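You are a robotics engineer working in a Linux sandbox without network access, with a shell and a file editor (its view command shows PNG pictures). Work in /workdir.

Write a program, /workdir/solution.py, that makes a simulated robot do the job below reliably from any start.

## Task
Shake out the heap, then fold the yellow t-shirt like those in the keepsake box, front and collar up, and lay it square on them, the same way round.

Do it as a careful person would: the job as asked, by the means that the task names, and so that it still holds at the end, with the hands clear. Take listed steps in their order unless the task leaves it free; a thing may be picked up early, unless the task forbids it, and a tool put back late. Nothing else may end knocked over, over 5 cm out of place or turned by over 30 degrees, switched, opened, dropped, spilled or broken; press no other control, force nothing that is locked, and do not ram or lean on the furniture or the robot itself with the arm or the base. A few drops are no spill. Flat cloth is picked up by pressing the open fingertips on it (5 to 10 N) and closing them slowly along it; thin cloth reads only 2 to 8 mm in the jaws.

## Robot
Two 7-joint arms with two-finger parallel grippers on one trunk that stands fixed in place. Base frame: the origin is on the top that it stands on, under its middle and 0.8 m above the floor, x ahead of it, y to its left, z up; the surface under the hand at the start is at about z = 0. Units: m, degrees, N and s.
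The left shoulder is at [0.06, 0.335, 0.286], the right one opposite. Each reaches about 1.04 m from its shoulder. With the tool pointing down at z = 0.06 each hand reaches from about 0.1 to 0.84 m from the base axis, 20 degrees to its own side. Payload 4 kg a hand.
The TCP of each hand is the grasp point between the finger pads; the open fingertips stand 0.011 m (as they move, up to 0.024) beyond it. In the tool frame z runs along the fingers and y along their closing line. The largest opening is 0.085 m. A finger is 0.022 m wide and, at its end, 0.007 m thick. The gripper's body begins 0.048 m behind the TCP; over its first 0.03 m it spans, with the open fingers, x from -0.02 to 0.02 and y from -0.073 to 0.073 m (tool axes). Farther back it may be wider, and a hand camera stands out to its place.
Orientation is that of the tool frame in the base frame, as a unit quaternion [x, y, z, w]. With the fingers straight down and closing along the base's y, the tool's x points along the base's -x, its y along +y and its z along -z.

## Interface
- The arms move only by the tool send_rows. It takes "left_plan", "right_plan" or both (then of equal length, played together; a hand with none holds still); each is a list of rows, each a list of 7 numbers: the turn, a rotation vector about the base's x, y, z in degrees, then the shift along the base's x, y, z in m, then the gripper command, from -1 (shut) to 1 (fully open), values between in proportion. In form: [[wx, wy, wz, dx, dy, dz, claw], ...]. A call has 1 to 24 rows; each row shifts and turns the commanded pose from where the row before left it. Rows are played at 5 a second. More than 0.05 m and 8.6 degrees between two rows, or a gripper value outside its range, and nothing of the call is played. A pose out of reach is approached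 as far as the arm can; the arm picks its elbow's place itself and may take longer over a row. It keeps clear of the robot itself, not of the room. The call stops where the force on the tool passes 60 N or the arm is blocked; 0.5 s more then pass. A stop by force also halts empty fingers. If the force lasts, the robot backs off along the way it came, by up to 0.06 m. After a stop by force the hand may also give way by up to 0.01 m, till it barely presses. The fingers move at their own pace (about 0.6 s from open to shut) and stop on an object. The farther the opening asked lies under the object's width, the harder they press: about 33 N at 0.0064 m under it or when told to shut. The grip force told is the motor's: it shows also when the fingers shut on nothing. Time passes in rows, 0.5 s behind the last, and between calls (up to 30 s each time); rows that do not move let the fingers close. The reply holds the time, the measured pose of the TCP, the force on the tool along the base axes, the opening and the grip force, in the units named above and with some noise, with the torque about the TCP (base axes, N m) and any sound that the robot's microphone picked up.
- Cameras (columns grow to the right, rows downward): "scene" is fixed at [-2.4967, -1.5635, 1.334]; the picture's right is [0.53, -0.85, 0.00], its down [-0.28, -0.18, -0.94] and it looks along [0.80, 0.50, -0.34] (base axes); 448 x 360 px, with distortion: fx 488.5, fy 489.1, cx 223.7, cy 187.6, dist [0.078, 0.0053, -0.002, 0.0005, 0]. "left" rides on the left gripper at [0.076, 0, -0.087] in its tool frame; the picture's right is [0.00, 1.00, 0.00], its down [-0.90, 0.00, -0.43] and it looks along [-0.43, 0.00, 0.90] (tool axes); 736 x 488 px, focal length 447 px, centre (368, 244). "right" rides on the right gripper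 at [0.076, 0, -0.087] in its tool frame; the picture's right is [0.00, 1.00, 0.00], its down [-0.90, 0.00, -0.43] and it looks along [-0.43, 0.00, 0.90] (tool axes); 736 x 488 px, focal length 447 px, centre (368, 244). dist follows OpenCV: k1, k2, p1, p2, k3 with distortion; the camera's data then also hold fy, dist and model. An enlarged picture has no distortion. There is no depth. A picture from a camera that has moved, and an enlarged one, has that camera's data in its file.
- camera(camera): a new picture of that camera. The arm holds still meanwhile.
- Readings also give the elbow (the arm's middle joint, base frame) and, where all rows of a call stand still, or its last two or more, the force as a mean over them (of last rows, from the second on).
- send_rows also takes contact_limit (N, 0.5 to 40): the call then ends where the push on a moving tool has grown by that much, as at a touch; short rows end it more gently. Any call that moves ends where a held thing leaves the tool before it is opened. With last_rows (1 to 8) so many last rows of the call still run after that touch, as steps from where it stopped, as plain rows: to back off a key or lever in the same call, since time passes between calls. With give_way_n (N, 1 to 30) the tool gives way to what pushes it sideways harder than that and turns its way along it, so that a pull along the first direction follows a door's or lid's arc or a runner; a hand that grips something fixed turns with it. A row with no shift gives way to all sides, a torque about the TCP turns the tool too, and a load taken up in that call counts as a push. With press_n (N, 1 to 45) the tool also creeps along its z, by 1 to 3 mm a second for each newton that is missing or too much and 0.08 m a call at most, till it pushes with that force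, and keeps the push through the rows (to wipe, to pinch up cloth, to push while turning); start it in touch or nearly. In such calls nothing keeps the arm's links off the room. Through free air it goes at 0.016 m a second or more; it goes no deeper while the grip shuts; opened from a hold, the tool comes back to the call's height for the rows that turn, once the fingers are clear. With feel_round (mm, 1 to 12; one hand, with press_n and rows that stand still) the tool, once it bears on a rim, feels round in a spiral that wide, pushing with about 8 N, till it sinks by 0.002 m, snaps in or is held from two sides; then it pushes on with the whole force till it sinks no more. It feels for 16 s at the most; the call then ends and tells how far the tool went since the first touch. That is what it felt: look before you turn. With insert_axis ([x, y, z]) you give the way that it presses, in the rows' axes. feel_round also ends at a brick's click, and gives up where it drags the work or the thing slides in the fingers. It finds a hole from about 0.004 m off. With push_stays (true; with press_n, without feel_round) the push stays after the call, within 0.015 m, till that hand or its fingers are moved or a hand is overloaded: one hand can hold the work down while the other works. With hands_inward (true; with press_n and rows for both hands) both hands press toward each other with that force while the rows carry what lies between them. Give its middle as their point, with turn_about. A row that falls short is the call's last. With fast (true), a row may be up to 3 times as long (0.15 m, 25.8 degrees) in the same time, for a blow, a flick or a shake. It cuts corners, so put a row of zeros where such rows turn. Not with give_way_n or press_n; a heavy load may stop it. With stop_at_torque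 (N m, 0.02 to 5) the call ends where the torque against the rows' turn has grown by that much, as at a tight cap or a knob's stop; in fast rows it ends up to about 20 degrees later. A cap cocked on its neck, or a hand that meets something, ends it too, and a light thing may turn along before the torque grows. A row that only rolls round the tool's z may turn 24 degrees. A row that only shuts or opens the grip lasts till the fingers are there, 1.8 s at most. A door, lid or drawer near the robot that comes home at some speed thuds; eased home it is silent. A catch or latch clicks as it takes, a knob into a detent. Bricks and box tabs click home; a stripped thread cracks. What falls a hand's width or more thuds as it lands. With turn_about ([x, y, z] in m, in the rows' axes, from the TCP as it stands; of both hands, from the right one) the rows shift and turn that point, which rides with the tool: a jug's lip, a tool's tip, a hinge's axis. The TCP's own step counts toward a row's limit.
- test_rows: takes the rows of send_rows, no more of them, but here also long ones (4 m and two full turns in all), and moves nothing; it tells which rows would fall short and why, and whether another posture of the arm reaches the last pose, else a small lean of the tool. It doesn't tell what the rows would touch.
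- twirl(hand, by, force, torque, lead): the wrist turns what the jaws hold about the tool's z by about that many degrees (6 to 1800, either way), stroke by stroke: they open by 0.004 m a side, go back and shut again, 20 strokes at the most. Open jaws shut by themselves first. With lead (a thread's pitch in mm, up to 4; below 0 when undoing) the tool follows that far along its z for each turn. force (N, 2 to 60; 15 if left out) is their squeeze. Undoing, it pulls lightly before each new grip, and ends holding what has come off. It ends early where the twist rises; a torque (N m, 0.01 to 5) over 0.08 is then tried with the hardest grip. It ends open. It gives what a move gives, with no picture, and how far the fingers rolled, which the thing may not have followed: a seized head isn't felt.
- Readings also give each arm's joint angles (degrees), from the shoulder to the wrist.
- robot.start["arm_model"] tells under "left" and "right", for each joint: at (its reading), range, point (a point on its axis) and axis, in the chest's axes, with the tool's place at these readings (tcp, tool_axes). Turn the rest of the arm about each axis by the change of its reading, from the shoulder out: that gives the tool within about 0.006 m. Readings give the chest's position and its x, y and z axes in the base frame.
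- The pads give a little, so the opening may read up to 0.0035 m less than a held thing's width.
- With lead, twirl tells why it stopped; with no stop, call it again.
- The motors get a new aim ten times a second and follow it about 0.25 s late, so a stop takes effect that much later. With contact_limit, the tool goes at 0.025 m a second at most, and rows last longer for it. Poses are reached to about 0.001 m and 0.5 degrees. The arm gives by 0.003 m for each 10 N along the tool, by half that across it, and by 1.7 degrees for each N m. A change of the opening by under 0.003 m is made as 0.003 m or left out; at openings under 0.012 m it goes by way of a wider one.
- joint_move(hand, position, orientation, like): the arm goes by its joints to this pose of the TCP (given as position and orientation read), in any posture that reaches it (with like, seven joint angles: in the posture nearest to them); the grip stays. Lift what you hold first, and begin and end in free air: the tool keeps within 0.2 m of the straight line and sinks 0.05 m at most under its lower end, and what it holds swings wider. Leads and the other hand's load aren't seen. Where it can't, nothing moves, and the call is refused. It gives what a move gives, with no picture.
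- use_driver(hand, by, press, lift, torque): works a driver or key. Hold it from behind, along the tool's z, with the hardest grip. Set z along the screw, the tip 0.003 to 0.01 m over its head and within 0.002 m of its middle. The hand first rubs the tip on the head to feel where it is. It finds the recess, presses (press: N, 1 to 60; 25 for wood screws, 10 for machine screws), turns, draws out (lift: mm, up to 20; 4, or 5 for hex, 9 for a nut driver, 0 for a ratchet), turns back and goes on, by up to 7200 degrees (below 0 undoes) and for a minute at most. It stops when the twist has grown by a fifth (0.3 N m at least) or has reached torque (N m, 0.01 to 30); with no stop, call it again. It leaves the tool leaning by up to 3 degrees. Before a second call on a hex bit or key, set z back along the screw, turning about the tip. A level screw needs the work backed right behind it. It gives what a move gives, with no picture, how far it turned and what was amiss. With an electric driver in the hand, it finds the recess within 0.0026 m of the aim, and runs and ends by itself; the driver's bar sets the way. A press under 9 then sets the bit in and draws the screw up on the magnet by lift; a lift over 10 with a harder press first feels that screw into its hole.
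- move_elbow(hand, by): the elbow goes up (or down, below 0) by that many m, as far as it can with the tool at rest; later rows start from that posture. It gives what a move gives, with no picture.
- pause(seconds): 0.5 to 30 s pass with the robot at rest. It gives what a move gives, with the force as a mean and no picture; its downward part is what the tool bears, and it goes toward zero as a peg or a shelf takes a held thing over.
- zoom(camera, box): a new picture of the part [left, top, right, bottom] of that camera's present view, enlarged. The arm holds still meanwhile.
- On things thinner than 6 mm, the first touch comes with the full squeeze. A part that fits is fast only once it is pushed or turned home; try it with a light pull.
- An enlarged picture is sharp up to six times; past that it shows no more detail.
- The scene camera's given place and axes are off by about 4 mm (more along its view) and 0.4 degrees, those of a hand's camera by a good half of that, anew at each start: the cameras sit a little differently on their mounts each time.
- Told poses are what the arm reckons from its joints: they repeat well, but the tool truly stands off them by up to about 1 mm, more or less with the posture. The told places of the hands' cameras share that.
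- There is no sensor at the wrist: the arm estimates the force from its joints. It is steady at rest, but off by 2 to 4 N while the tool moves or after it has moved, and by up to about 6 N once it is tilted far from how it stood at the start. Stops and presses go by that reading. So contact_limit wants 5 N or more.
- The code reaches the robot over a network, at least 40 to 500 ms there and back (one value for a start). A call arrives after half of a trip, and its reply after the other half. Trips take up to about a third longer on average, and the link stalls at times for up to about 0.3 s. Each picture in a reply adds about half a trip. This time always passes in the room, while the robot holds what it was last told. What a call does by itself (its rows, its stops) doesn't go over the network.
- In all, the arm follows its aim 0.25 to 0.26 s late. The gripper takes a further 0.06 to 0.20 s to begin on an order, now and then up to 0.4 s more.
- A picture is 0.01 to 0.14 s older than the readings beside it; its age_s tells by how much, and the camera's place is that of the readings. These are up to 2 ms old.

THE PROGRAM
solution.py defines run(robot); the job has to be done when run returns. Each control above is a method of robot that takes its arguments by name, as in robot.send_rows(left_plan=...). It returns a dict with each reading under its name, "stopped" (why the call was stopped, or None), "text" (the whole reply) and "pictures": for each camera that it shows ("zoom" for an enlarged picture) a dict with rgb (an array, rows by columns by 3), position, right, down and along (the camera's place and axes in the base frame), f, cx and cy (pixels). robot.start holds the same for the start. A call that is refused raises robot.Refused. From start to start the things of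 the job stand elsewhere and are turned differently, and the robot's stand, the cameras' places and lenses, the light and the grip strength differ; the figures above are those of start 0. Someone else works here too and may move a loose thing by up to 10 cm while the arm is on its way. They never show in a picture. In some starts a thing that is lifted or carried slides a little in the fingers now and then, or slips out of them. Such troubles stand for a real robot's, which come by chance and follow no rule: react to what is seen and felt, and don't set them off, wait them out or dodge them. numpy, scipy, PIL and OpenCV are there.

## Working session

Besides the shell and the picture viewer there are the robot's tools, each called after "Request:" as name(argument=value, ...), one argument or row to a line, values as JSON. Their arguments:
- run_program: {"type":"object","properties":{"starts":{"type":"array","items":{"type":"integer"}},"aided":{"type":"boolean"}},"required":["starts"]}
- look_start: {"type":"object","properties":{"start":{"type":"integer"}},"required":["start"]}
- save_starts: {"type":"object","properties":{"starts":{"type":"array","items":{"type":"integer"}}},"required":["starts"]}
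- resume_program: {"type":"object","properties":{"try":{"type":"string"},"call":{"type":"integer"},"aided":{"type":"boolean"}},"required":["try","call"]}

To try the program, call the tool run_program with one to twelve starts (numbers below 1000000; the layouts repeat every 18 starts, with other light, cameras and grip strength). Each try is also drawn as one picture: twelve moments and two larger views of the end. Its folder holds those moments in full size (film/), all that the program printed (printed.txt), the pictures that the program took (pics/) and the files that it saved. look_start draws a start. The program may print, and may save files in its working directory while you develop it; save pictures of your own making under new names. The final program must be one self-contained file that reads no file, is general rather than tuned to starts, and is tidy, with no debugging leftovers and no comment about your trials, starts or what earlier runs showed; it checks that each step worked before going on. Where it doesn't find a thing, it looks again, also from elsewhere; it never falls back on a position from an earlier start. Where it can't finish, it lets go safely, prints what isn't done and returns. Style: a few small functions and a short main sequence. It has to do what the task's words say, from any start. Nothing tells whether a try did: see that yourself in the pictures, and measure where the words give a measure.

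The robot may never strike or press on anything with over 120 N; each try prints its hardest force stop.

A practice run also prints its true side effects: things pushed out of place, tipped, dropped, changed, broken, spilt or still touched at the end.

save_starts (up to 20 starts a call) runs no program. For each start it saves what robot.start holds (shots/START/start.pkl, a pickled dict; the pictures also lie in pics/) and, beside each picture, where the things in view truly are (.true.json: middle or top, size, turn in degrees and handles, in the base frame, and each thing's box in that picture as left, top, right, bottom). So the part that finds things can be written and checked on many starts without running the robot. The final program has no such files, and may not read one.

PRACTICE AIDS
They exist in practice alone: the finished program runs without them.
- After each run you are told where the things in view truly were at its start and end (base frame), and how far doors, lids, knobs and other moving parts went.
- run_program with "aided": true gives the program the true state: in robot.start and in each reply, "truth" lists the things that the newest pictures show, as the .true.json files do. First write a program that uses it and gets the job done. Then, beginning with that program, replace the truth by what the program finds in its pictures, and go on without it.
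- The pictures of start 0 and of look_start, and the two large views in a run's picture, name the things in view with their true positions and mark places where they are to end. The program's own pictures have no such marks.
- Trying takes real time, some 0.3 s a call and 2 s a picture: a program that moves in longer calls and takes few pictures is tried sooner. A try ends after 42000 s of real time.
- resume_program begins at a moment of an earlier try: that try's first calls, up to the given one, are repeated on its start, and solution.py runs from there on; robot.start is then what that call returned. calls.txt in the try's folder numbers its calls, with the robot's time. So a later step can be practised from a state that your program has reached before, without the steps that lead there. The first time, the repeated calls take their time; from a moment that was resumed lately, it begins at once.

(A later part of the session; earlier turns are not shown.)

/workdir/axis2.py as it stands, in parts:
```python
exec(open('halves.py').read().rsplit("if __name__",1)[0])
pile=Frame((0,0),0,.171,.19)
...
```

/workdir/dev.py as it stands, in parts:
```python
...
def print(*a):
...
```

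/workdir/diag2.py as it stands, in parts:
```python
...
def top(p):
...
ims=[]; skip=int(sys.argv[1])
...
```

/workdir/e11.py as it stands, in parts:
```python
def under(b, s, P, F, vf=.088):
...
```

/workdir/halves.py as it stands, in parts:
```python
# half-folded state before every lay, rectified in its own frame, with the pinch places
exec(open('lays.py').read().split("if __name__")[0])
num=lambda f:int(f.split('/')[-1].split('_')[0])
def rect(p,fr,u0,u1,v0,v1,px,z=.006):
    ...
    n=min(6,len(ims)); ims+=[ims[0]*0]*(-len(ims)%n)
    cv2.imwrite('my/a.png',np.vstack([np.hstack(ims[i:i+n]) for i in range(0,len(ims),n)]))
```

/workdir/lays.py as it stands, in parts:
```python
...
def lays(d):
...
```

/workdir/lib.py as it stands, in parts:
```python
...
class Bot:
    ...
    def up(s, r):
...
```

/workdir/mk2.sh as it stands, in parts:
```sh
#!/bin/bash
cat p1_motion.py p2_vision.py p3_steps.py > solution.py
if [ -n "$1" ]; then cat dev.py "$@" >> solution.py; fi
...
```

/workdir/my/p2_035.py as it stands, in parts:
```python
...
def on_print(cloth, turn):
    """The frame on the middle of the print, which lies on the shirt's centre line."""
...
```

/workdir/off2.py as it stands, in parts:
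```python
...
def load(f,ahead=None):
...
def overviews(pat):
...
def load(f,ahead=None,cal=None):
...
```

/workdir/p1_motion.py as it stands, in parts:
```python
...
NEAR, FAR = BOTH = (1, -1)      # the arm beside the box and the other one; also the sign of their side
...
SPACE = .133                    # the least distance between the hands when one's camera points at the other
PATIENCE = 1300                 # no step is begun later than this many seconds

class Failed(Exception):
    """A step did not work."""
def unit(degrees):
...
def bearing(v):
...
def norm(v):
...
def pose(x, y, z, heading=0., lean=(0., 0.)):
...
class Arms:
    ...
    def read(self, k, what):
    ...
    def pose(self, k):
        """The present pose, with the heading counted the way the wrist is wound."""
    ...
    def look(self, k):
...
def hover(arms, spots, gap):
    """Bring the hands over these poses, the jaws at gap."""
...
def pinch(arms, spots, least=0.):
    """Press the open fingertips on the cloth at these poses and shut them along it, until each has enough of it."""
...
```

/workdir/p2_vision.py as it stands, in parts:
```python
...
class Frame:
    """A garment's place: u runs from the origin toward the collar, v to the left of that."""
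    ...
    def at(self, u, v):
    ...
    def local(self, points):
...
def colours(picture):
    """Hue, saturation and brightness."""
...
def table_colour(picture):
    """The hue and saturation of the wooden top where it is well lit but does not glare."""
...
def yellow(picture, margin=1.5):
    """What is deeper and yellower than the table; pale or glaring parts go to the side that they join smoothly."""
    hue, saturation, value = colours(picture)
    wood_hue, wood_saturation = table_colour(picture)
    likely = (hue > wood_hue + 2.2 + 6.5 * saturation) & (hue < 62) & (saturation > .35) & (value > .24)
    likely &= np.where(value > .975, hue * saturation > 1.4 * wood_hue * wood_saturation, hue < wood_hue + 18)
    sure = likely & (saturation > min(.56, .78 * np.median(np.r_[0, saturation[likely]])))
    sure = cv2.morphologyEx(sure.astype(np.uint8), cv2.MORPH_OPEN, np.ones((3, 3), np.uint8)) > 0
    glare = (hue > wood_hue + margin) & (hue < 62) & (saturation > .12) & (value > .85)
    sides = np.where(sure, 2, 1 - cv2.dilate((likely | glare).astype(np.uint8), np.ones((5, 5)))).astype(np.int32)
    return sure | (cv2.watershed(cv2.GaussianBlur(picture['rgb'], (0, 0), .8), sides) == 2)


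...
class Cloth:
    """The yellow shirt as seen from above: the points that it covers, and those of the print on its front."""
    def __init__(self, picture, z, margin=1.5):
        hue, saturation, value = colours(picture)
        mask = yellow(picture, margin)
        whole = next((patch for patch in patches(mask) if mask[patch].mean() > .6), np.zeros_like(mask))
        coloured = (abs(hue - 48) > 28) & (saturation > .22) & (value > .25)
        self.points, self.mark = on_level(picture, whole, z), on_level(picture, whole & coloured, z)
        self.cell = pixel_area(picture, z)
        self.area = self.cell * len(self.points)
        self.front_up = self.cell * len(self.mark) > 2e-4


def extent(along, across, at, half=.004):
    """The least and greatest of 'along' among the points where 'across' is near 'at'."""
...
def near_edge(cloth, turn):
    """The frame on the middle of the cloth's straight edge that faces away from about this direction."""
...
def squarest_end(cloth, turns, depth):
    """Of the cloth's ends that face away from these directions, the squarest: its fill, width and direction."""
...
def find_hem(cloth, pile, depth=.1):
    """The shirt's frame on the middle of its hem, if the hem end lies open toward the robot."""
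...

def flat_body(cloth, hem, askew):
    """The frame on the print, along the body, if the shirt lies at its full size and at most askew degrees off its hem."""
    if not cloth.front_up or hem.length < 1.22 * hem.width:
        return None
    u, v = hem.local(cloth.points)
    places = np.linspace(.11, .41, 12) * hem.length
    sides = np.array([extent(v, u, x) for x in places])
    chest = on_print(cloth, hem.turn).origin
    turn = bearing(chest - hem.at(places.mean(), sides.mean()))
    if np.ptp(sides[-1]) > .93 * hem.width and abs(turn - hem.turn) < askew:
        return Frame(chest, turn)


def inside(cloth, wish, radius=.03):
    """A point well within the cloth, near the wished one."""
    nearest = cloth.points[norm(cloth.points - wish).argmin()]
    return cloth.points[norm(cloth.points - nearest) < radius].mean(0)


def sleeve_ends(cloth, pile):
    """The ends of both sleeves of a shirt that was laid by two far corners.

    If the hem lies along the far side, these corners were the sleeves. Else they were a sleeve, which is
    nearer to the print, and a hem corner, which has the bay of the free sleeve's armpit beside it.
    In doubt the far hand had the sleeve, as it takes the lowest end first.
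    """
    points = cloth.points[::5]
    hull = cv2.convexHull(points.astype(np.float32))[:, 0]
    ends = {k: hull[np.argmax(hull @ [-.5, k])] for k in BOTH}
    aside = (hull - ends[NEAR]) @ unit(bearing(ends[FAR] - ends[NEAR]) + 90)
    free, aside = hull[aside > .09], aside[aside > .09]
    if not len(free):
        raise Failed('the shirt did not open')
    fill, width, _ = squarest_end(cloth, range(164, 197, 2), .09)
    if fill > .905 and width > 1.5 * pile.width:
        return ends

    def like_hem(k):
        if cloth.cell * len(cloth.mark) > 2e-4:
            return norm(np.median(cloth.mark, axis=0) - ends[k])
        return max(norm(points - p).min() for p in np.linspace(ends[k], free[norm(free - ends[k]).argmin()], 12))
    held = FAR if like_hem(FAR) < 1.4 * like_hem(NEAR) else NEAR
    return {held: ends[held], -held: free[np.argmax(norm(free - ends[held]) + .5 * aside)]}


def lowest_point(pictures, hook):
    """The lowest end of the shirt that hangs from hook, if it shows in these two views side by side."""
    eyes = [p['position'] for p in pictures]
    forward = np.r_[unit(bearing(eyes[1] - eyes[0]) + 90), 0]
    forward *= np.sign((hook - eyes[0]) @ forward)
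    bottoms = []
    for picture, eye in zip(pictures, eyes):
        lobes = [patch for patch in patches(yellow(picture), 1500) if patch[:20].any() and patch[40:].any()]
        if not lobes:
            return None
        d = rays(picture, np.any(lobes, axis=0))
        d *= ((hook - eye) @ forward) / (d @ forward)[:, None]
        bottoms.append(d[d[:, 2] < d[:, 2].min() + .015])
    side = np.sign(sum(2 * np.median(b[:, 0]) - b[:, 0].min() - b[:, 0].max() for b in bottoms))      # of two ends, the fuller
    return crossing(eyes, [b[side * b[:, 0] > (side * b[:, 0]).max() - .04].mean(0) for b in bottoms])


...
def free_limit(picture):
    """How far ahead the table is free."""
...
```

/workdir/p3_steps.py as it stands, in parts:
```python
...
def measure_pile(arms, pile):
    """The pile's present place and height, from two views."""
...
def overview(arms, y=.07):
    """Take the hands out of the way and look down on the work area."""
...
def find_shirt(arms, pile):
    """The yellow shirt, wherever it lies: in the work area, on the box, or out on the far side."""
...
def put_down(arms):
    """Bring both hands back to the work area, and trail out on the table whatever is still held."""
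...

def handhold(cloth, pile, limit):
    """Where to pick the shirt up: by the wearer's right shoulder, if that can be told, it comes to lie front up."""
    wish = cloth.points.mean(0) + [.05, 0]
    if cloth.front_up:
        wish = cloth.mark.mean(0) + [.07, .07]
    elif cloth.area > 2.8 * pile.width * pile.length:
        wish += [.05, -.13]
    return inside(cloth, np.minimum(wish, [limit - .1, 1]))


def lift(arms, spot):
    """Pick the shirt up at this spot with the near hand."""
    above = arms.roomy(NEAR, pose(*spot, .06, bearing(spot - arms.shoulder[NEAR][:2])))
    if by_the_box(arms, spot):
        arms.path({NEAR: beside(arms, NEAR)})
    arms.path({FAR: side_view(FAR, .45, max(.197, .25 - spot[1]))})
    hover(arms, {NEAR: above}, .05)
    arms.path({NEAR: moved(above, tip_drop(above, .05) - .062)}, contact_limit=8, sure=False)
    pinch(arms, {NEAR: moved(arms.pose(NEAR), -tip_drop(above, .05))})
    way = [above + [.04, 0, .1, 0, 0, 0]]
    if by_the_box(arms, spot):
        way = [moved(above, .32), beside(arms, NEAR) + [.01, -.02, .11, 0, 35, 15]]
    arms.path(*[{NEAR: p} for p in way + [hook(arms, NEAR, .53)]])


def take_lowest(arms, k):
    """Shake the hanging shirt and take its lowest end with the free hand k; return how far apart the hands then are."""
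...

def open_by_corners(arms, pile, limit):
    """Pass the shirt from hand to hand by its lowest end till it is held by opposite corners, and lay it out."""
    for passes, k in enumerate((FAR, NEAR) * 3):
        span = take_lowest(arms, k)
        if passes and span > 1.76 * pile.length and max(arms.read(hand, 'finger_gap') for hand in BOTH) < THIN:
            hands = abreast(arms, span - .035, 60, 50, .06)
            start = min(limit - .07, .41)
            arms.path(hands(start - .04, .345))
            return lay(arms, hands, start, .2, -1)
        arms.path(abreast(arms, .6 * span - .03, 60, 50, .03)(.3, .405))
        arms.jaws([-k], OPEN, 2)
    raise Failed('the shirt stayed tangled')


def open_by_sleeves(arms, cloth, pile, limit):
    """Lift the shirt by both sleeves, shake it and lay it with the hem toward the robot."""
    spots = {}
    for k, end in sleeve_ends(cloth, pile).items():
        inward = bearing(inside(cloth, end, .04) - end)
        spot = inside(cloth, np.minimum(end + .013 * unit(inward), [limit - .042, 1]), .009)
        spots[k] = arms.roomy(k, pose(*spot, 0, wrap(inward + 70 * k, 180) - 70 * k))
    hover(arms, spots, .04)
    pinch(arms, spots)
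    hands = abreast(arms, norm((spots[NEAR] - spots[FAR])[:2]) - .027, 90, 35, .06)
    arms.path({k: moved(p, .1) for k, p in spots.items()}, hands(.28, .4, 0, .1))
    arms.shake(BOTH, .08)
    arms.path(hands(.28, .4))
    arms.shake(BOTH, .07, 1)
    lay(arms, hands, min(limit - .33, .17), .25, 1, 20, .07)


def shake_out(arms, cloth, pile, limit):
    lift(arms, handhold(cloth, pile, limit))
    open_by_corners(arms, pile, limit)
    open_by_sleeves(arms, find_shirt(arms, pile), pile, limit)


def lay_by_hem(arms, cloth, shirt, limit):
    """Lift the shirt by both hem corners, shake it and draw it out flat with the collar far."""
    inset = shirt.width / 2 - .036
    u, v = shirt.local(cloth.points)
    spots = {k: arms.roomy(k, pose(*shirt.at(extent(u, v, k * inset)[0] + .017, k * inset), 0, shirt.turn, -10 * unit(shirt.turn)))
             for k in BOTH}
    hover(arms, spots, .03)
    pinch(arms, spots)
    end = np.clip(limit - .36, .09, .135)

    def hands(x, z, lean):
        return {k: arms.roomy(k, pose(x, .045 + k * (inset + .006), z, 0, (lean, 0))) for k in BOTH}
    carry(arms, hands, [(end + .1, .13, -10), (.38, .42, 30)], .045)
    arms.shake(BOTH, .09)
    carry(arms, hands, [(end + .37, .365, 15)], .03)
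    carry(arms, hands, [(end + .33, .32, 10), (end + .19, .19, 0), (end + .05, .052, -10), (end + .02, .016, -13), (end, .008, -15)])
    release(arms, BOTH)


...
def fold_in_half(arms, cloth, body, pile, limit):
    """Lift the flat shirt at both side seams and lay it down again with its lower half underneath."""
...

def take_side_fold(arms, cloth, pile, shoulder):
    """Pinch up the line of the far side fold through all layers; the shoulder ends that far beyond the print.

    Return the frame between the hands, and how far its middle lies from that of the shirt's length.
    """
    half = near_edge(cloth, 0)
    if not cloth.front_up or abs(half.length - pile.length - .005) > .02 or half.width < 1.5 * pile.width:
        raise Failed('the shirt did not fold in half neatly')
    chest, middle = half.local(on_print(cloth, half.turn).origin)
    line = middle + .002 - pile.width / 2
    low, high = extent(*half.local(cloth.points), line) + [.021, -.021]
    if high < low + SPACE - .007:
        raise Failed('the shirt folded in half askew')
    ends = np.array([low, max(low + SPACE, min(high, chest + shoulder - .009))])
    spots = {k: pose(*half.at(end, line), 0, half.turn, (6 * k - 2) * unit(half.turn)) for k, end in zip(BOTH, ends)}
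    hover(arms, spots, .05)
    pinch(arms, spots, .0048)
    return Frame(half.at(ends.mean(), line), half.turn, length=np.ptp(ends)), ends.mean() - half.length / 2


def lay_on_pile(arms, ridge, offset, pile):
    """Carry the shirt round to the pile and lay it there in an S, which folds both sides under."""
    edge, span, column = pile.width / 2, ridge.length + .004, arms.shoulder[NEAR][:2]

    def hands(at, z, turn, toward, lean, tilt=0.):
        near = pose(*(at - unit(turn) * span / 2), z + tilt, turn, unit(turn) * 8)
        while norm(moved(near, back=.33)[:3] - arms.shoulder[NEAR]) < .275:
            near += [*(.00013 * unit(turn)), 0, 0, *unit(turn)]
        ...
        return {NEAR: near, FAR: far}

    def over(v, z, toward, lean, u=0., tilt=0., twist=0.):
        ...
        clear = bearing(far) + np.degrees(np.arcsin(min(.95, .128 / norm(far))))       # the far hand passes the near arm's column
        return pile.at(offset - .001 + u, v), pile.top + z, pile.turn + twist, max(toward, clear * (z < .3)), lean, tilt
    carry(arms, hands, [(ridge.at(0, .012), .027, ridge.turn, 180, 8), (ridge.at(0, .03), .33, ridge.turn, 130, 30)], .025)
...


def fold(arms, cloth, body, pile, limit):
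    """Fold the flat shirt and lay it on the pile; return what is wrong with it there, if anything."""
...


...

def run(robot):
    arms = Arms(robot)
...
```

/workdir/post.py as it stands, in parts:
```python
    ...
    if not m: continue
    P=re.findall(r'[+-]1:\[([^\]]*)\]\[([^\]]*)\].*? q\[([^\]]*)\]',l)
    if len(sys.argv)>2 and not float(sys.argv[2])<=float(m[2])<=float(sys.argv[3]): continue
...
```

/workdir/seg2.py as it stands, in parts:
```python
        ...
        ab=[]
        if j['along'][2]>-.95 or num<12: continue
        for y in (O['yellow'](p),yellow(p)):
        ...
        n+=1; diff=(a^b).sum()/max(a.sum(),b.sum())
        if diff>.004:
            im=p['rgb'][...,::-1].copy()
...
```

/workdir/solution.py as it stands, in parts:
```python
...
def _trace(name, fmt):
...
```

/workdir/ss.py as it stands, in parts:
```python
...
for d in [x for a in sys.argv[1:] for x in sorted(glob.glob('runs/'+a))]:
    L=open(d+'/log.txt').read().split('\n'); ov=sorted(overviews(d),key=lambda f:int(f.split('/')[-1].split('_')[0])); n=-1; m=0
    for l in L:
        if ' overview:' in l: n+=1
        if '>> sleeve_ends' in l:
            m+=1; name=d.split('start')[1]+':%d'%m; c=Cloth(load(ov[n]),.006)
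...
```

```bash
cd /workdir; cat > t.py <<'E'
exec(open('halves.py').read().rsplit("if __name__",1)[0])
import re
r=[]
for s in (264,269):
    d='runs/035_start%d'%s; ov=sorted(overviews(d),key=num); L=open(d+'/log.txt').read()
    seg=L[L.index('>> sleeve_ends'):]; line=[l for l in seg.split('\n') if 'pinch:' in l][0]; print(line[:200])
    P=[[float(x) for x in m.split()] for m in re.findall(r'1:\[([^\]]*)\]',line)]
    for i in (2,3):
        im=rect(load(ov[i]),Frame((0,0),0),.05,.5,-.2,.3,.0012)
        if i==2:
            for q in P: cv2.circle(im,(int((q[0]-.05)/.0012),int((.3-q[1])/.0012)),8,(0,0,255))
        r.append(im)
cv2.imwrite('my/a.png',np.hstack(r))
E
python3 t.py
```

```text
[ 805] pinch:186 t 118.2 +1:[0.405 0.225 0.001][-135  0  0] F[-2.6 0.8 10.5] gap0.0408 e0.62 q[5, 37, -16, 122, 26, 24, 92] -1:[ 0.213 -0.104 0.001][43 0 1] F[-2.3 -0.1 9.7] gap0.0413 e0.64 q[51, 32, 
[ 917] pinch:186 t 125.6 +1:[0.423 0.114 0.002][-138  0  0] F[-2.8 1.7 9.4] gap0.0415 e0.60 q[16, 42, -21, 110, 27, 32, 83] -1:[ 0.239 -0.147 0.001][44 -2 -1] F[-1.2 2.3 9.3] gap0.0415 e0.64 q[40, 32,
```

View /workdir/my/a.png

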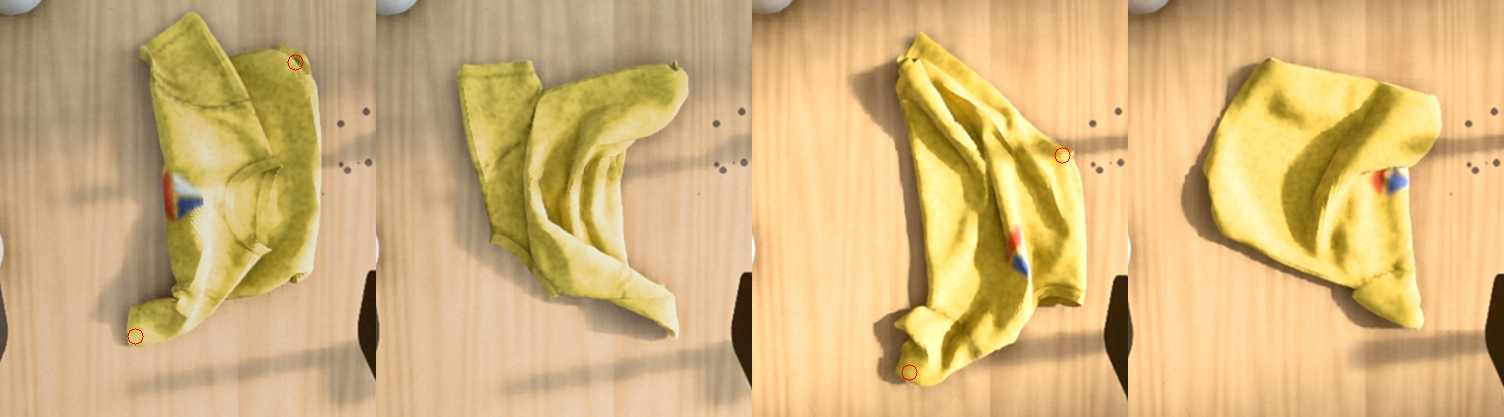

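```bash
cd /workdir; cat > t.py <<'E'
exec(open('diag2.py').read().split('ims=[]')[0])
import pickle
num=lambda f:int(f.split('/')[-1].split('_')[0])
R=[]
for d in sorted(glob.glob('runs/029*')+glob.glob('runs/03[2-5]*')):
    L=open(d+'/log.txt').read().split('\n'); ov=sorted(overviews(d),key=num); n=-1; m=0
    for l in L:
        if ' overview:' in l: n+=1
        if '>> sleeve_ends' in l:
            m+=1; p=load(ov[n]); c=Cloth(p,.006); c.points=c.points.astype(np.float32)
            R.append((d[7]+'_'+d[-3:]+':%d'%m,c.points,c.cell,top(p)))
pickle.dump(R,open('my/diags.pkl','wb'))
E
python3 t.py; cat > t2.py <<'E'
exec(open('off2.py').read())
import pickle
R=pickle.load(open('my/diags.pkl','rb')); out=[]
class C: pass
for name,pts,cell,im in R:
    c=C(); c.points=pts; c.cell=cell
    f,w,t=squarest_end(c,range(164,197,2),.09)
    def edge(t,dp):
        u,v=Frame((0,0),t).local(pts); return cell*(u<np.percentile(u,.2)+dp).sum()/dp
    e=max(edge(t,.03) for t in range(164,197,2))
    out.append((e,f,w,name,im))
out.sort(key=lambda r:-r[0]); ims=[]
for e,f,w,name,im in out[:36]:
    im=im.copy(); cv2.putText(im,'%s %.3f'%(name,e),(2,11),0,.38,(0,0,200)); cv2.putText(im,'%.2f %.2f'%(f,w),(2,160),0,.38,(200,0,0)); ims.append(im)
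cv2.imwrite('my/a.png',np.vstack([np.hstack(ims[i:i+9]) for i in range(0,36,9)])); print(len(out),[(r[3],round(r[1],2),round(r[0],3)) for r in out[36:] if r[1]>.89])
E
python3 t2.py
```

```text
118 [('4_241:2', np.float64(0.94), np.float64(0.221)), ('2_213:2', np.float64(0.94), np.float64(0.218)), ('4_236:3', np.float64(0.94), np.float64(0.214))]
```

View /workdir/my/a.png

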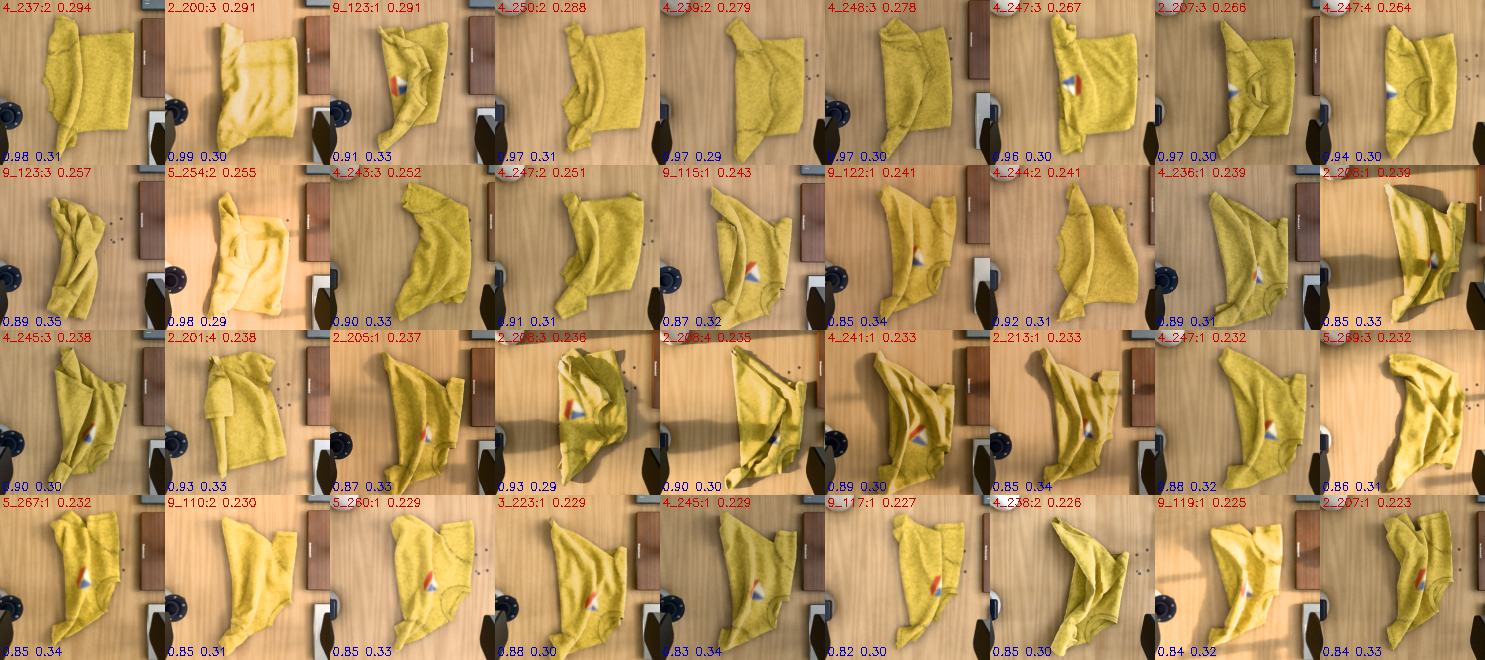

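```bash
cd /workdir; cat > t.py <<'E'
exec(open('off2.py').read())
p=load('runs/035_start264/pics/065_right.png'); h,s,v=colours(p); print(table_colour(p), squarest_end(Cloth(p,.006),range(164,197,2),.09))
m=yellow(p,1.5); im=p['rgb'][...,::-1].copy(); a=im.copy(); cv2.drawContours(im,cv2.findContours(m.astype(np.uint8),cv2.RETR_LIST,2)[0],-1,(255,0,0),1)
H=cv2.applyColorMap(np.clip((h-28)*255/32,0,255).astype(np.uint8),cv2.COLORMAP_JET); S=cv2.applyColorMap(np.clip(s*255/.8,0,255).astype(np.uint8),cv2.COLORMAP_JET)
cv2.imwrite('my/a.png',cv2.resize(np.hstack([x[70:390,290:520] for x in (a,im,H,S)]),None,fx=1.6,fy=1.6))
print('hue',np.percentile(h[130:300,400:480],[5,25,50,75,95,99]))
E
python3 t.py
```

```text
(np.float32(33.72525), np.float32(0.3097556)) (np.float64(0.834577745499831), np.float64(0.31064171243545957), 174)
hue [46.283 48.141 49.96  51.508 52.501 53.155]
```

View /workdir/my/a.png

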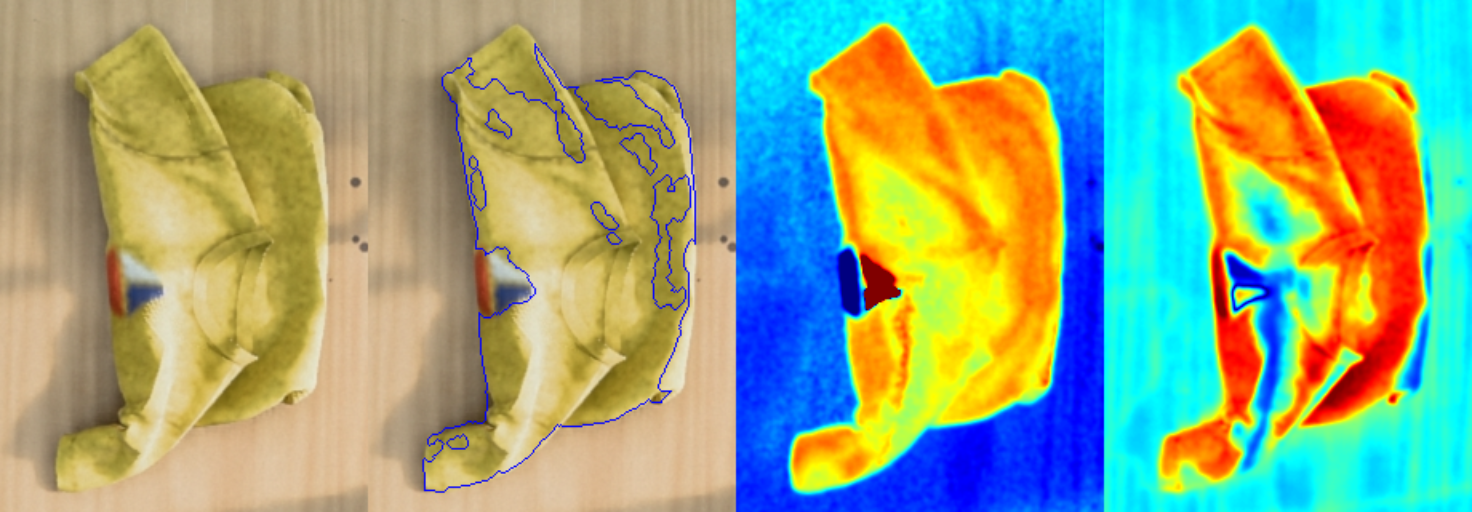

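```bash
cd /workdir; sed -i 's/hue < wood_hue + 18)/hue < wood_hue + 23)/' p2_vision.py; sed -i "s/        if j\['along'\]\[2\]>-.95 or num<12: continue/        if num<12 or j['position'][2]<.2: continue/; s/diff>.004/diff>.015/" seg2.py; time python3 seg2.py my/p2_035.py '035*' '034*' '033*' '032*'
```

```text
1019 13
real	2m39.537s
user	2m12.171s
sys	0m35.816s
```

View /workdir/my/a.png

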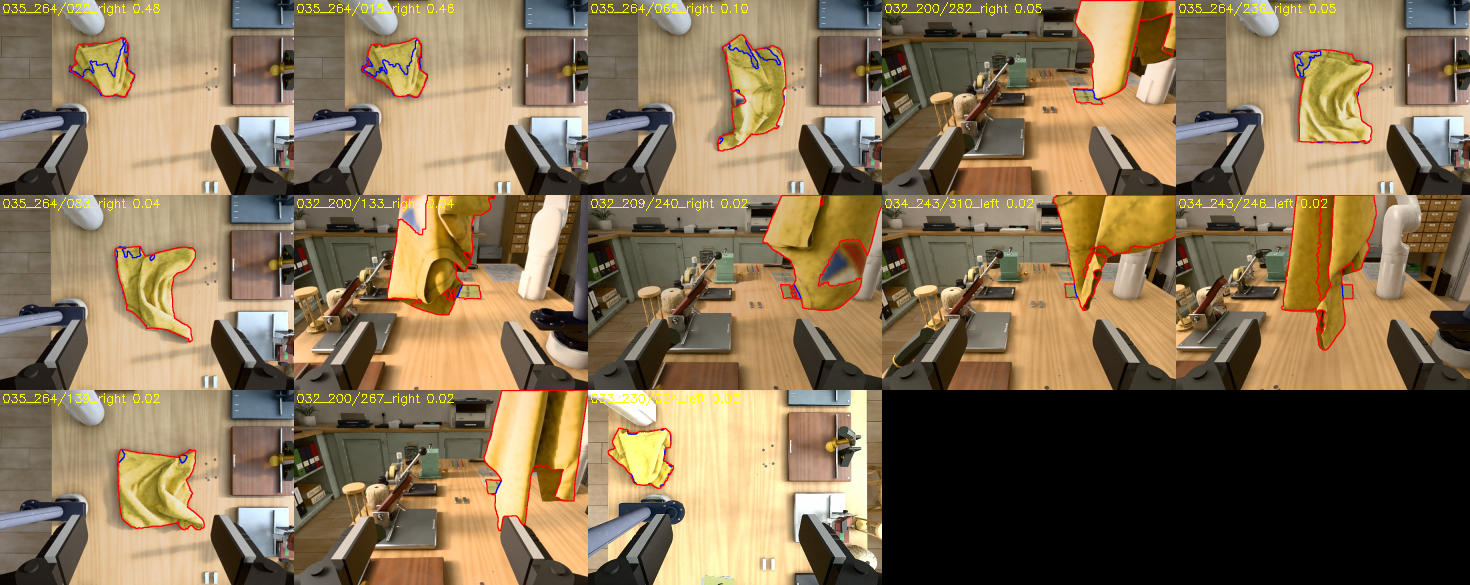

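```bash
cd /workdir; sed -i 's/hue < wood_hue + 23)/hue < wood_hue + np.maximum(18, 38 * saturation))/' p2_vision.py; python3 seg2.py my/p2_035.py '035_start264' '034_start243' '032_start200' '032_start209' '033_start230' '033_start216'
```

```text
192 6
```

View /workdir/my/a.png

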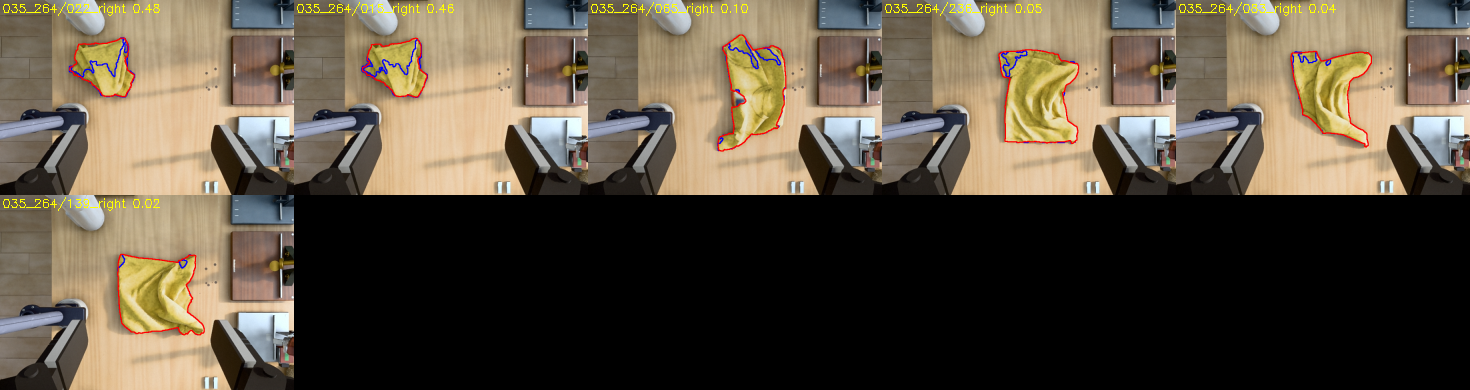

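```bash
cd /workdir; cat > t.py <<'E'
exec(open('halves.py').read().rsplit("if __name__",1)[0])
O={}; exec(open('p1_motion.py').read()+open('my/p2_035.py').read(),O)
D=[]
for d in sorted(glob.glob('runs/03[3-5]*')):
    ov=sorted(overviews(d),key=num)
    for f,cal,pl in lays(d):
        o=[o for o in ov if num(o)<num(f)]; r=[]
        for g,z,m in ((o[-2],.006,1.5),(o[-1],.006,1.5),(f,pl.top+.012,5)):
            p=load(g); a=O['Cloth'](p,z); b=Cloth(p,z,m)
            r+=list(1e3*(on_print(b,0).origin-O['on_print'](a,0).origin))+[1e4*b.cell*len(b.mark)]
        D.append(r)
        if abs(np.array(r)[[0,1,3,4,6,7]]).max()>3.5: print(f,np.round(r,1))
print(len(D)); print(np.percentile(D,[5,50,95],axis=0).round(1))
E
python3 t.py
```

```text
runs/033_start221/pics/143_left.png [-4.2  0.7  8.2 -4.1  0.7  8.3 -3.1  1.3  8.4]
runs/034_start216/pics/155_left.png [-5.4  0.7  7.2 -5.5  0.   8.4 -6.1  1.   6.4]
runs/034_start236/pics/156_right.png [-2.8  1.5 10.4 -2.8  1.4 10.7 -4.9  1.3  8. ]
runs/034_start241/pics/148_right.png [-4.8  2.   7.5 -3.6  1.4  8.2 -2.3  0.9  9.5]
runs/034_start241/pics/260_right.png [ -4.9  -0.6   8.   -4.5   0.    8.  -15.2  15.9   8. ]
runs/034_start244/pics/276_left.png [-3.7  0.6  9.1 -3.4  1.4  9.  -2.2  1.3  7.4]
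runs/034_start247/pics/146_left.png [-4.1  2.1  8.2 -2.8  0.7  8.4 -2.6  0.9 10.7]
runs/035_start252/pics/137_left.png [-4.4 -0.5  8.5 -4.3  0.6  8.4 41.4 32.7  9.9]
runs/035_start254/pics/241_right.png [-6.9  0.   8.7 -6.2  0.   9.  -2.7  0.4  9.6]
runs/035_start256/pics/140_left.png [-3.7  0.   9.  -3.4  0.4  9.  -2.2  1.  10.3]
37
[[-5.  -0.4  7.5 -4.7  0.   7.8 -5.2 -0.   7.9]
 [-2.8  0.7  9.  -2.8  0.7  9.  -2.7  0.9  9.8]
 [-2.3  2.  10.2 -2.2  1.4 10.1 -2.2  4.4 11. ]]
```

```bash
cd /workdir; python3 - <<'E'
s=open('p2_vision.py').read()
def rep(a,b):
    global s
    assert s.count(a)==1,(s.count(a),a); s=s.replace(a,b)
def between(a,b,new):
    global s
    i=s.index(a); j=s.index(b,i); s=s[:i]+new+s[j:]
rep("self.cell * len(self.mark) > 2e-4","self.cell * len(self.mark) > 4e-4")
rep('''"""What is deeper and yellower than the table; pale or glaring parts go to the side that they join smoothly."""''',
'''"""What is deeper and yellower than the table.

    Pale or glaring parts whose hue is margin beyond the table's go to the side that they join smoothly.
    """''')
between("def flat_body(","def inside(",'''def flat_body(cloth, pile, askew):
    """The frame on the print, along the body and as long as from there to the shoulders.

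    There is none unless the shirt lies front up, at its full size and at most askew degrees off its hem.
    """
    hem = find_hem(cloth, pile)
    if not hem or not cloth.front_up or hem.length < 1.22 * hem.width:
        return None
    u, v = hem.local(cloth.points)
    places = np.linspace(.11, .41, 12) * hem.length
    sides = np.array([extent(v, u, x) for x in places])
    body = on_print(cloth, hem.turn)
    body.turn = bearing(body.origin - hem.at(places.mean(), sides.mean()))
    body.length = np.mean([extent(*body.local(cloth.points), k * pile.width / 2)[1] for k in BOTH])
    if np.ptp(sides[-1]) > .93 * hem.width and abs(body.turn - hem.turn) < askew:
        return body


def side_fold(cloth, body, pile):
    """The line of the far side fold, if the shirt has folded in half neatly.

    That is the frame between the places for the hands, and how far it lies from the middle of the shirt's length.
    """
    half = near_edge(cloth, 0)
    if not cloth.front_up or abs(half.length - pile.length - .005) > .02 or half.width < 1.5 * pile.width:
        return None
    chest, middle = half.local(on_print(cloth, half.turn).origin)
    line = middle + .001 - pile.width / 2
    low, high = extent(*half.local(cloth.points), line) + [.021, -.021]
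    if high > low + SPACE - .007:
        span = max(SPACE, min(high, chest + body.length - .009) - low)
        return Frame(half.at(low + span / 2, line), half.turn, length=span), low + (span - half.length) / 2


''')
between("def sleeve_ends(","def lowest_point(",'''def outermost(cloth):
    """The ends of both sleeves of a shirt that lies spread with its collar far."""
    return {k: cloth.points[np.argmax(cloth.points @ [.25, k])] for k in BOTH}


def sleeve_ends(cloth, pile, held=None):
    """The ends of both sleeves of a shirt that was laid by two far corners; held is the hand known to have had one.

    If the hem lies along the far side, these corners were the sleeves. Else they were a sleeve and a hem corner,
    which has the bay of the free sleeve's armpit beside it. In doubt the far hand had the sleeve, as it takes
    the lowest end first.
    """
    points = cloth.points[::5]
    hull = cv2.convexHull(points.astype(np.float32))[:, 0]
    ends = {k: hull[np.argmax(hull @ [-.5, k])] for k in BOTH}
    aside = (hull - ends[NEAR]) @ unit(bearing(ends[FAR] - ends[NEAR]) + 90)
    free, aside = hull[aside > .09], aside[aside > .09]
    if not len(free):
        raise Failed('the shirt did not open')
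    fill, width, _ = squarest_end(cloth, range(164, 197, 2), .09)
    if fill > .905 and width > 1.5 * pile.width:
        return ends

    def bay(k):
        return max(norm(points - p).min() for p in np.linspace(ends[k], free[norm(free - ends[k]).argmin()], 12))
    held = held or (NEAR if bay(FAR) > 3 * bay(NEAR) else FAR)
    return {held: ends[held], -held: free[np.argmax(norm(free - ends[held]) + .5 * aside)]}


''')
open('p2_vision.py','w').write(s)

s=open('p3_steps.py').read()
between("def handhold(","def lift(",'''def handhold(cloth):
    """Where to pick up a heap: by the wearer's right shoulder, if that can be told, it comes to lie front up."""
    return cloth.mark.mean(0) + .07 if cloth.front_up else cloth.points.mean(0) + [.05, 0]


''')
rep("max(.197, .25 - spot[1])","np.clip(.25 - spot[1], .197, .34)")
rep('''def open_by_corners(arms, pile, limit):
    """Pass the shirt from hand to hand by its lowest end till it is held by opposite corners, and lay it out."""
    for passes, k in enumerate((FAR, NEAR) * 3):
        span = take_lowest(arms, k)
        if passes and span''','''def lay_by_corners(arms, pile, limit, by_corner):
    """Pass the shirt from hand to hand by its lowest end till it is held by opposite corners, and lay it out."""
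    for passes, k in enumerate((FAR, NEAR) * 3, by_corner):
        span = take_lowest(arms, k)
        if passes and span''')
rep("def open_by_sleeves(arms, cloth, pile, limit):","def lay_by_sleeves(arms, cloth, ends, limit):")
rep("for k, end in sleeve_ends(cloth, pile).items():","for k, end in ends.items():")
between("def shake_out(","    inset = shirt.width",'''def shake_out(arms, cloth, pile, limit, sleeve=None):
    """Lift the shirt, by this sleeve if one is given, shake it open and spread it with the hem toward the robot."""
    by_sleeve = sleeve is not None
    lift(arms, inside(cloth, np.minimum(sleeve if by_sleeve else handhold(cloth), [limit - .1, 1])))
    lay_by_corners(arms, pile, limit, by_sleeve)
    cloth = find_shirt(arms, pile)
    lay_by_sleeves(arms, cloth, sleeve_ends(cloth, pile, NEAR if by_sleeve else None), limit)


def lay_by_hem(arms, cloth, pile, limit):
    """Lift the spread shirt by both hem corners, shake it and draw it out flat with the collar far."""
    shirt = find_hem(cloth, pile)
    if not shirt:
        raise Failed('the hem did not come to lie open')
''')
between("def take_side_fold(","def lay_on_pile(",'''def take_side_fold(arms, ridge):
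    """Pinch up both ends of the side fold's line through all layers."""
    spots = {k: pose(*ridge.at(-k * ridge.length / 2, 0), 0, ridge.turn, (6 * k - 2) * unit(ridge.turn)) for k in BOTH}
    hover(arms, spots, .05)
    pinch(arms, spots, .0048)


''')
rep('''"""Carry the shirt round to the pile and lay it there in an S, which folds both sides under."""
''','''"""Carry the half-folded shirt round to the pile and lay it there in an S, which folds both sides under."""
    take_side_fold(arms, ridge)
''')
rep("pile.at(offset - .001 + u, v)","pile.at(offset + u, v - .002)")
between("def fold(","def run(",'''def fold(arms, pile, limit):
    """Draw the spread shirt flat, fold it and lay it on the pile; return what is wrong with it there, if anything.

    While it comes out askew it is spread anew; if face down, with its sleeves changed over.
    """
    for askew in (4.5, 5, 6, 7):
        lay_by_hem(arms, find_shirt(arms, pile), pile, limit)
        cloth = find_shirt(arms, pile)
        body = flat_body(cloth, pile, askew)
        if body:
            fold_in_half(arms, cloth, body, pile, limit)
            pile = measure_pile(arms, pile)
            cloth = find_shirt(arms, pile)
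            line = side_fold(cloth, body, pile)
            if line:
                lay_on_pile(arms, *line, pile)
                return fault(arms.look(NEAR), pile)
        if arms.state['t'] > PATIENCE:
            break
        if cloth.front_up:
            lay_by_sleeves(arms, cloth, outermost(cloth), limit)
        else:
            shake_out(arms, cloth, pile, limit, outermost(cloth)[FAR])
    raise Failed('the shirt would not lie flat')


# ---------------------------------------------------------------- the job

def work(arms, pile):
    """Shake out and fold the shirt till it lies neatly on the pile; return what is still amiss, if anything."""
    limit = free_limit(overview(arms))
    while arms.state['t'] < PATIENCE:
        try:
            shake_out(arms, find_shirt(arms, pile), pile, limit)
            amiss = fold(arms, pile, limit)
            if not amiss or arms.state['t'] > .6 * PATIENCE:
                return amiss
            print('Doing it again, because', amiss)
        except Failed as why:
            print('Trying again, because', why)
            put_down(arms)
    return 'it would not lie flat and fold neatly'


''')
open('p3_steps.py','w').write(s)
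E
sed -i 's/^PATIENCE = 1300 /PATIENCE = 1500 /' p1_motion.py
cat > d3.py <<'E'
PATIENCE = 760
_fault = fault
def fault(*a):
    _fault(*a)
_seen = []
_flat = flat_body
def flat_body(cloth, pile, askew):
    r = _flat(cloth, pile, askew)
    if cloth.front_up and 'flip' not in _seen:
        _seen.append('flip'); cloth.front_up = False; print('>> FORCED flip'); return None
    return r
_side = side_fold
def side_fold(*a):
    r = _side(*a); print('>> side_fold', r and (r[0].length, r[1]))
    if 'half' not in _seen:
        _seen.append('half'); print('>> FORCED respread'); return None
    return r
_trace('outermost', lambda r: r)
E
sed -i 's/for askew in (4.5, 5, 6, 7):/for askew in (4.5, 5, 5.5, 6, 7):/' p3_steps.py
cat mk2.sh; ./mk2.sh d3.py; python3 -c "import ast;ast.parse(open('solution.py').read())"; python3 -m pyflakes solution.py 2>&1 | head; wc -l solution.py
cat > t.py <<'E'
exec(open('halves.py').read().rsplit("if __name__",1)[0])
ims=[]
for d in sorted(glob.glob('runs/035*')):
    ov=sorted(overviews(d),key=num)
    for f,cal,pl in lays(d):
        o=[o for o in ov if num(o)<num(f)]; c=Cloth(load(o[-2]),.006); h=Cloth(load(o[-1]),.006)
        b=flat_body(c,pl,5); r=side_fold(h,b,pl); print(d,round(b.length,3),r and (r[0].origin,round(r[0].length,3),round(r[1],3)))
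        for g,cl in ((o[-2],c),(o[-1],h)):
            im=rect(load(g),Frame((0,0),0),.05,.51,-.18,.4,.003)
            for k,end in outermost(cl).items():
                inward=bearing(inside(cl,end,.04)-end); q=inside(cl,np.minimum(end+.013*unit(inward),[(.44 if fam(d)<0 else .52)-.042,1]),.009)
                cv2.circle(im,(int((q[0]-.05)/.003),int((.4-q[1])/.003)),3,(0,0,255))
            ims.append(im)
cv2.imwrite('my/a.png',np.vstack([np.hstack(ims[0::2]),np.hstack(ims[1::2])]))
E
python3 t.py
```

```text
#!/bin/bash
cat p1_motion.py p2_vision.py p3_steps.py > solution.py
if [ -n "$1" ]; then cat dev.py "$@" >> solution.py; fi
python3 -c "import ast;ast.parse(open('solution.py').read())"
python3.13: No module named pyflakes
926 solution.py
runs/035_start252 0.109 (array([ 0.354, -0.027]), np.float64(0.139), np.float64(-0.008))
runs/035_start253 0.109 (array([0.306, 0.077]), np.float64(0.137), np.float64(-0.007))
runs/035_start254 0.116 (array([0.298, 0.075]), np.float64(0.14), np.float64(-0.01))
runs/035_start255 0.108 (array([0.303, 0.073]), np.float64(0.139), np.float64(-0.003))
runs/035_start256 0.111 (array([ 0.355, -0.023]), np.float64(0.143), np.float64(-0.009))
runs/035_start258 0.108 (array([ 0.352, -0.026]), np.float64(0.138), np.float64(-0.008))
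runs/035_start260 0.107 (array([ 0.352, -0.028]), np.float64(0.14), np.float64(-0.01))
runs/035_start266 0.111 (array([0.303, 0.075]), np.float64(0.141), np.float64(-0.006))
runs/035_start267 0.108 (array([0.299, 0.075]), np.float64(0.14), np.float64(-0.006))
```

View /workdir/my/a.png

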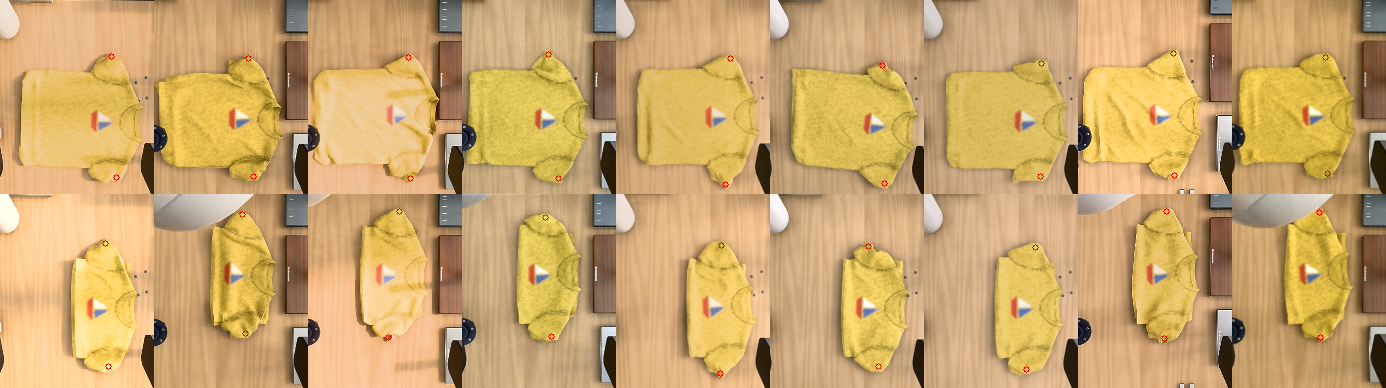

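```bash
cd /workdir; cat > names.py <<'E'
import ast,builtins,symtable,sys
src=open('solution.py').read(); top=symtable.symtable(src,'s','exec')
defined={s.get_name() for s in top.get_symbols() if s.is_assigned() or s.is_imported() or s.is_namespace()}|set(dir(builtins)); used=set()
def walk(t):
    for s in t.get_symbols():
        if s.is_global() and s.is_referenced():
            used.add(s.get_name())
            if s.get_name() not in defined: print('undefined',t.get_name(),s.get_name())
    for c in t.get_children(): walk(c)
walk(top); print('unused',[n for n in defined-used-set(dir(builtins))])
E
python3 names.py; tail -22 solution.py; sed -n '/^def lay_by_hem/,/^def take_side_fold/p' solution.py | head -30
```

```text
unused ['run']
_jaws = Arms.jaws
def _j(s, hands, gap, *a, **k):
    _jaws(s, hands, gap, *a, **k); print('>> jaws', gap, [(h, s.read(h, 'finger_gap'), s.read(h, 'contact_force')[2]) for h in hands], s.state['stopped'])
Arms.jaws = _j
PATIENCE = 760
_fault = fault
def fault(*a):
    _fault(*a)
_seen = []
_flat = flat_body
def flat_body(cloth, pile, askew):
    r = _flat(cloth, pile, askew)
    if cloth.front_up and 'flip' not in _seen:
        _seen.append('flip'); cloth.front_up = False; print('>> FORCED flip'); return None
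    return r
_side = side_fold
def side_fold(*a):
    r = _side(*a); print('>> side_fold', r and (r[0].length, r[1]))
    if 'half' not in _seen:
        _seen.append('half'); print('>> FORCED respread'); return None
    return r
_trace('outermost', lambda r: r)
def lay_by_hem(arms, cloth, pile, limit):
    """Lift the spread shirt by both hem corners, shake it and draw it out flat with the collar far."""
    shirt = find_hem(cloth, pile)
    if not shirt:
        raise Failed('the hem did not come to lie open')
    inset = shirt.width / 2 - .036
    u, v = shirt.local(cloth.points)
    spots = {k: arms.roomy(k, pose(*shirt.at(extent(u, v, k * inset)[0] + .017, k * inset), 0, shirt.turn, -10 * unit(shirt.turn)))
             for k in BOTH}
    hover(arms, spots, .03)
    pinch(arms, spots)
    end = np.clip(limit - .36, .09, .135)

    def hands(x, z, lean):
        return {k: arms.roomy(k, pose(x, .045 + k * (inset + .006), z, 0, (lean, 0))) for k in BOTH}
    carry(arms, hands, [(end + .1, .13, -10), (.38, .42, 30)], .045)
    arms.shake(BOTH, .09)
    carry(arms, hands, [(end + .37, .365, 15)], .03)
    carry(arms, hands, [(end + .33, .32, 10), (end + .19, .19, 0), (end + .05, .052, -10), (end + .02, .016, -13), (end, .008, -15)])
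    release(arms, BOTH)


# ---------------------------------------------------------------- folding

def fold_in_half(arms, cloth, body, pile, limit):
    """Lift the flat shirt at both side seams and lay it down again with its lower half underneath."""
    u, v = body.local(cloth.points)
    fold = u.max() - pile.length - .003
    sides = extent(v, u, fold - .03)
    source = Frame(body.at(fold, sides.mean()), body.turn)
```

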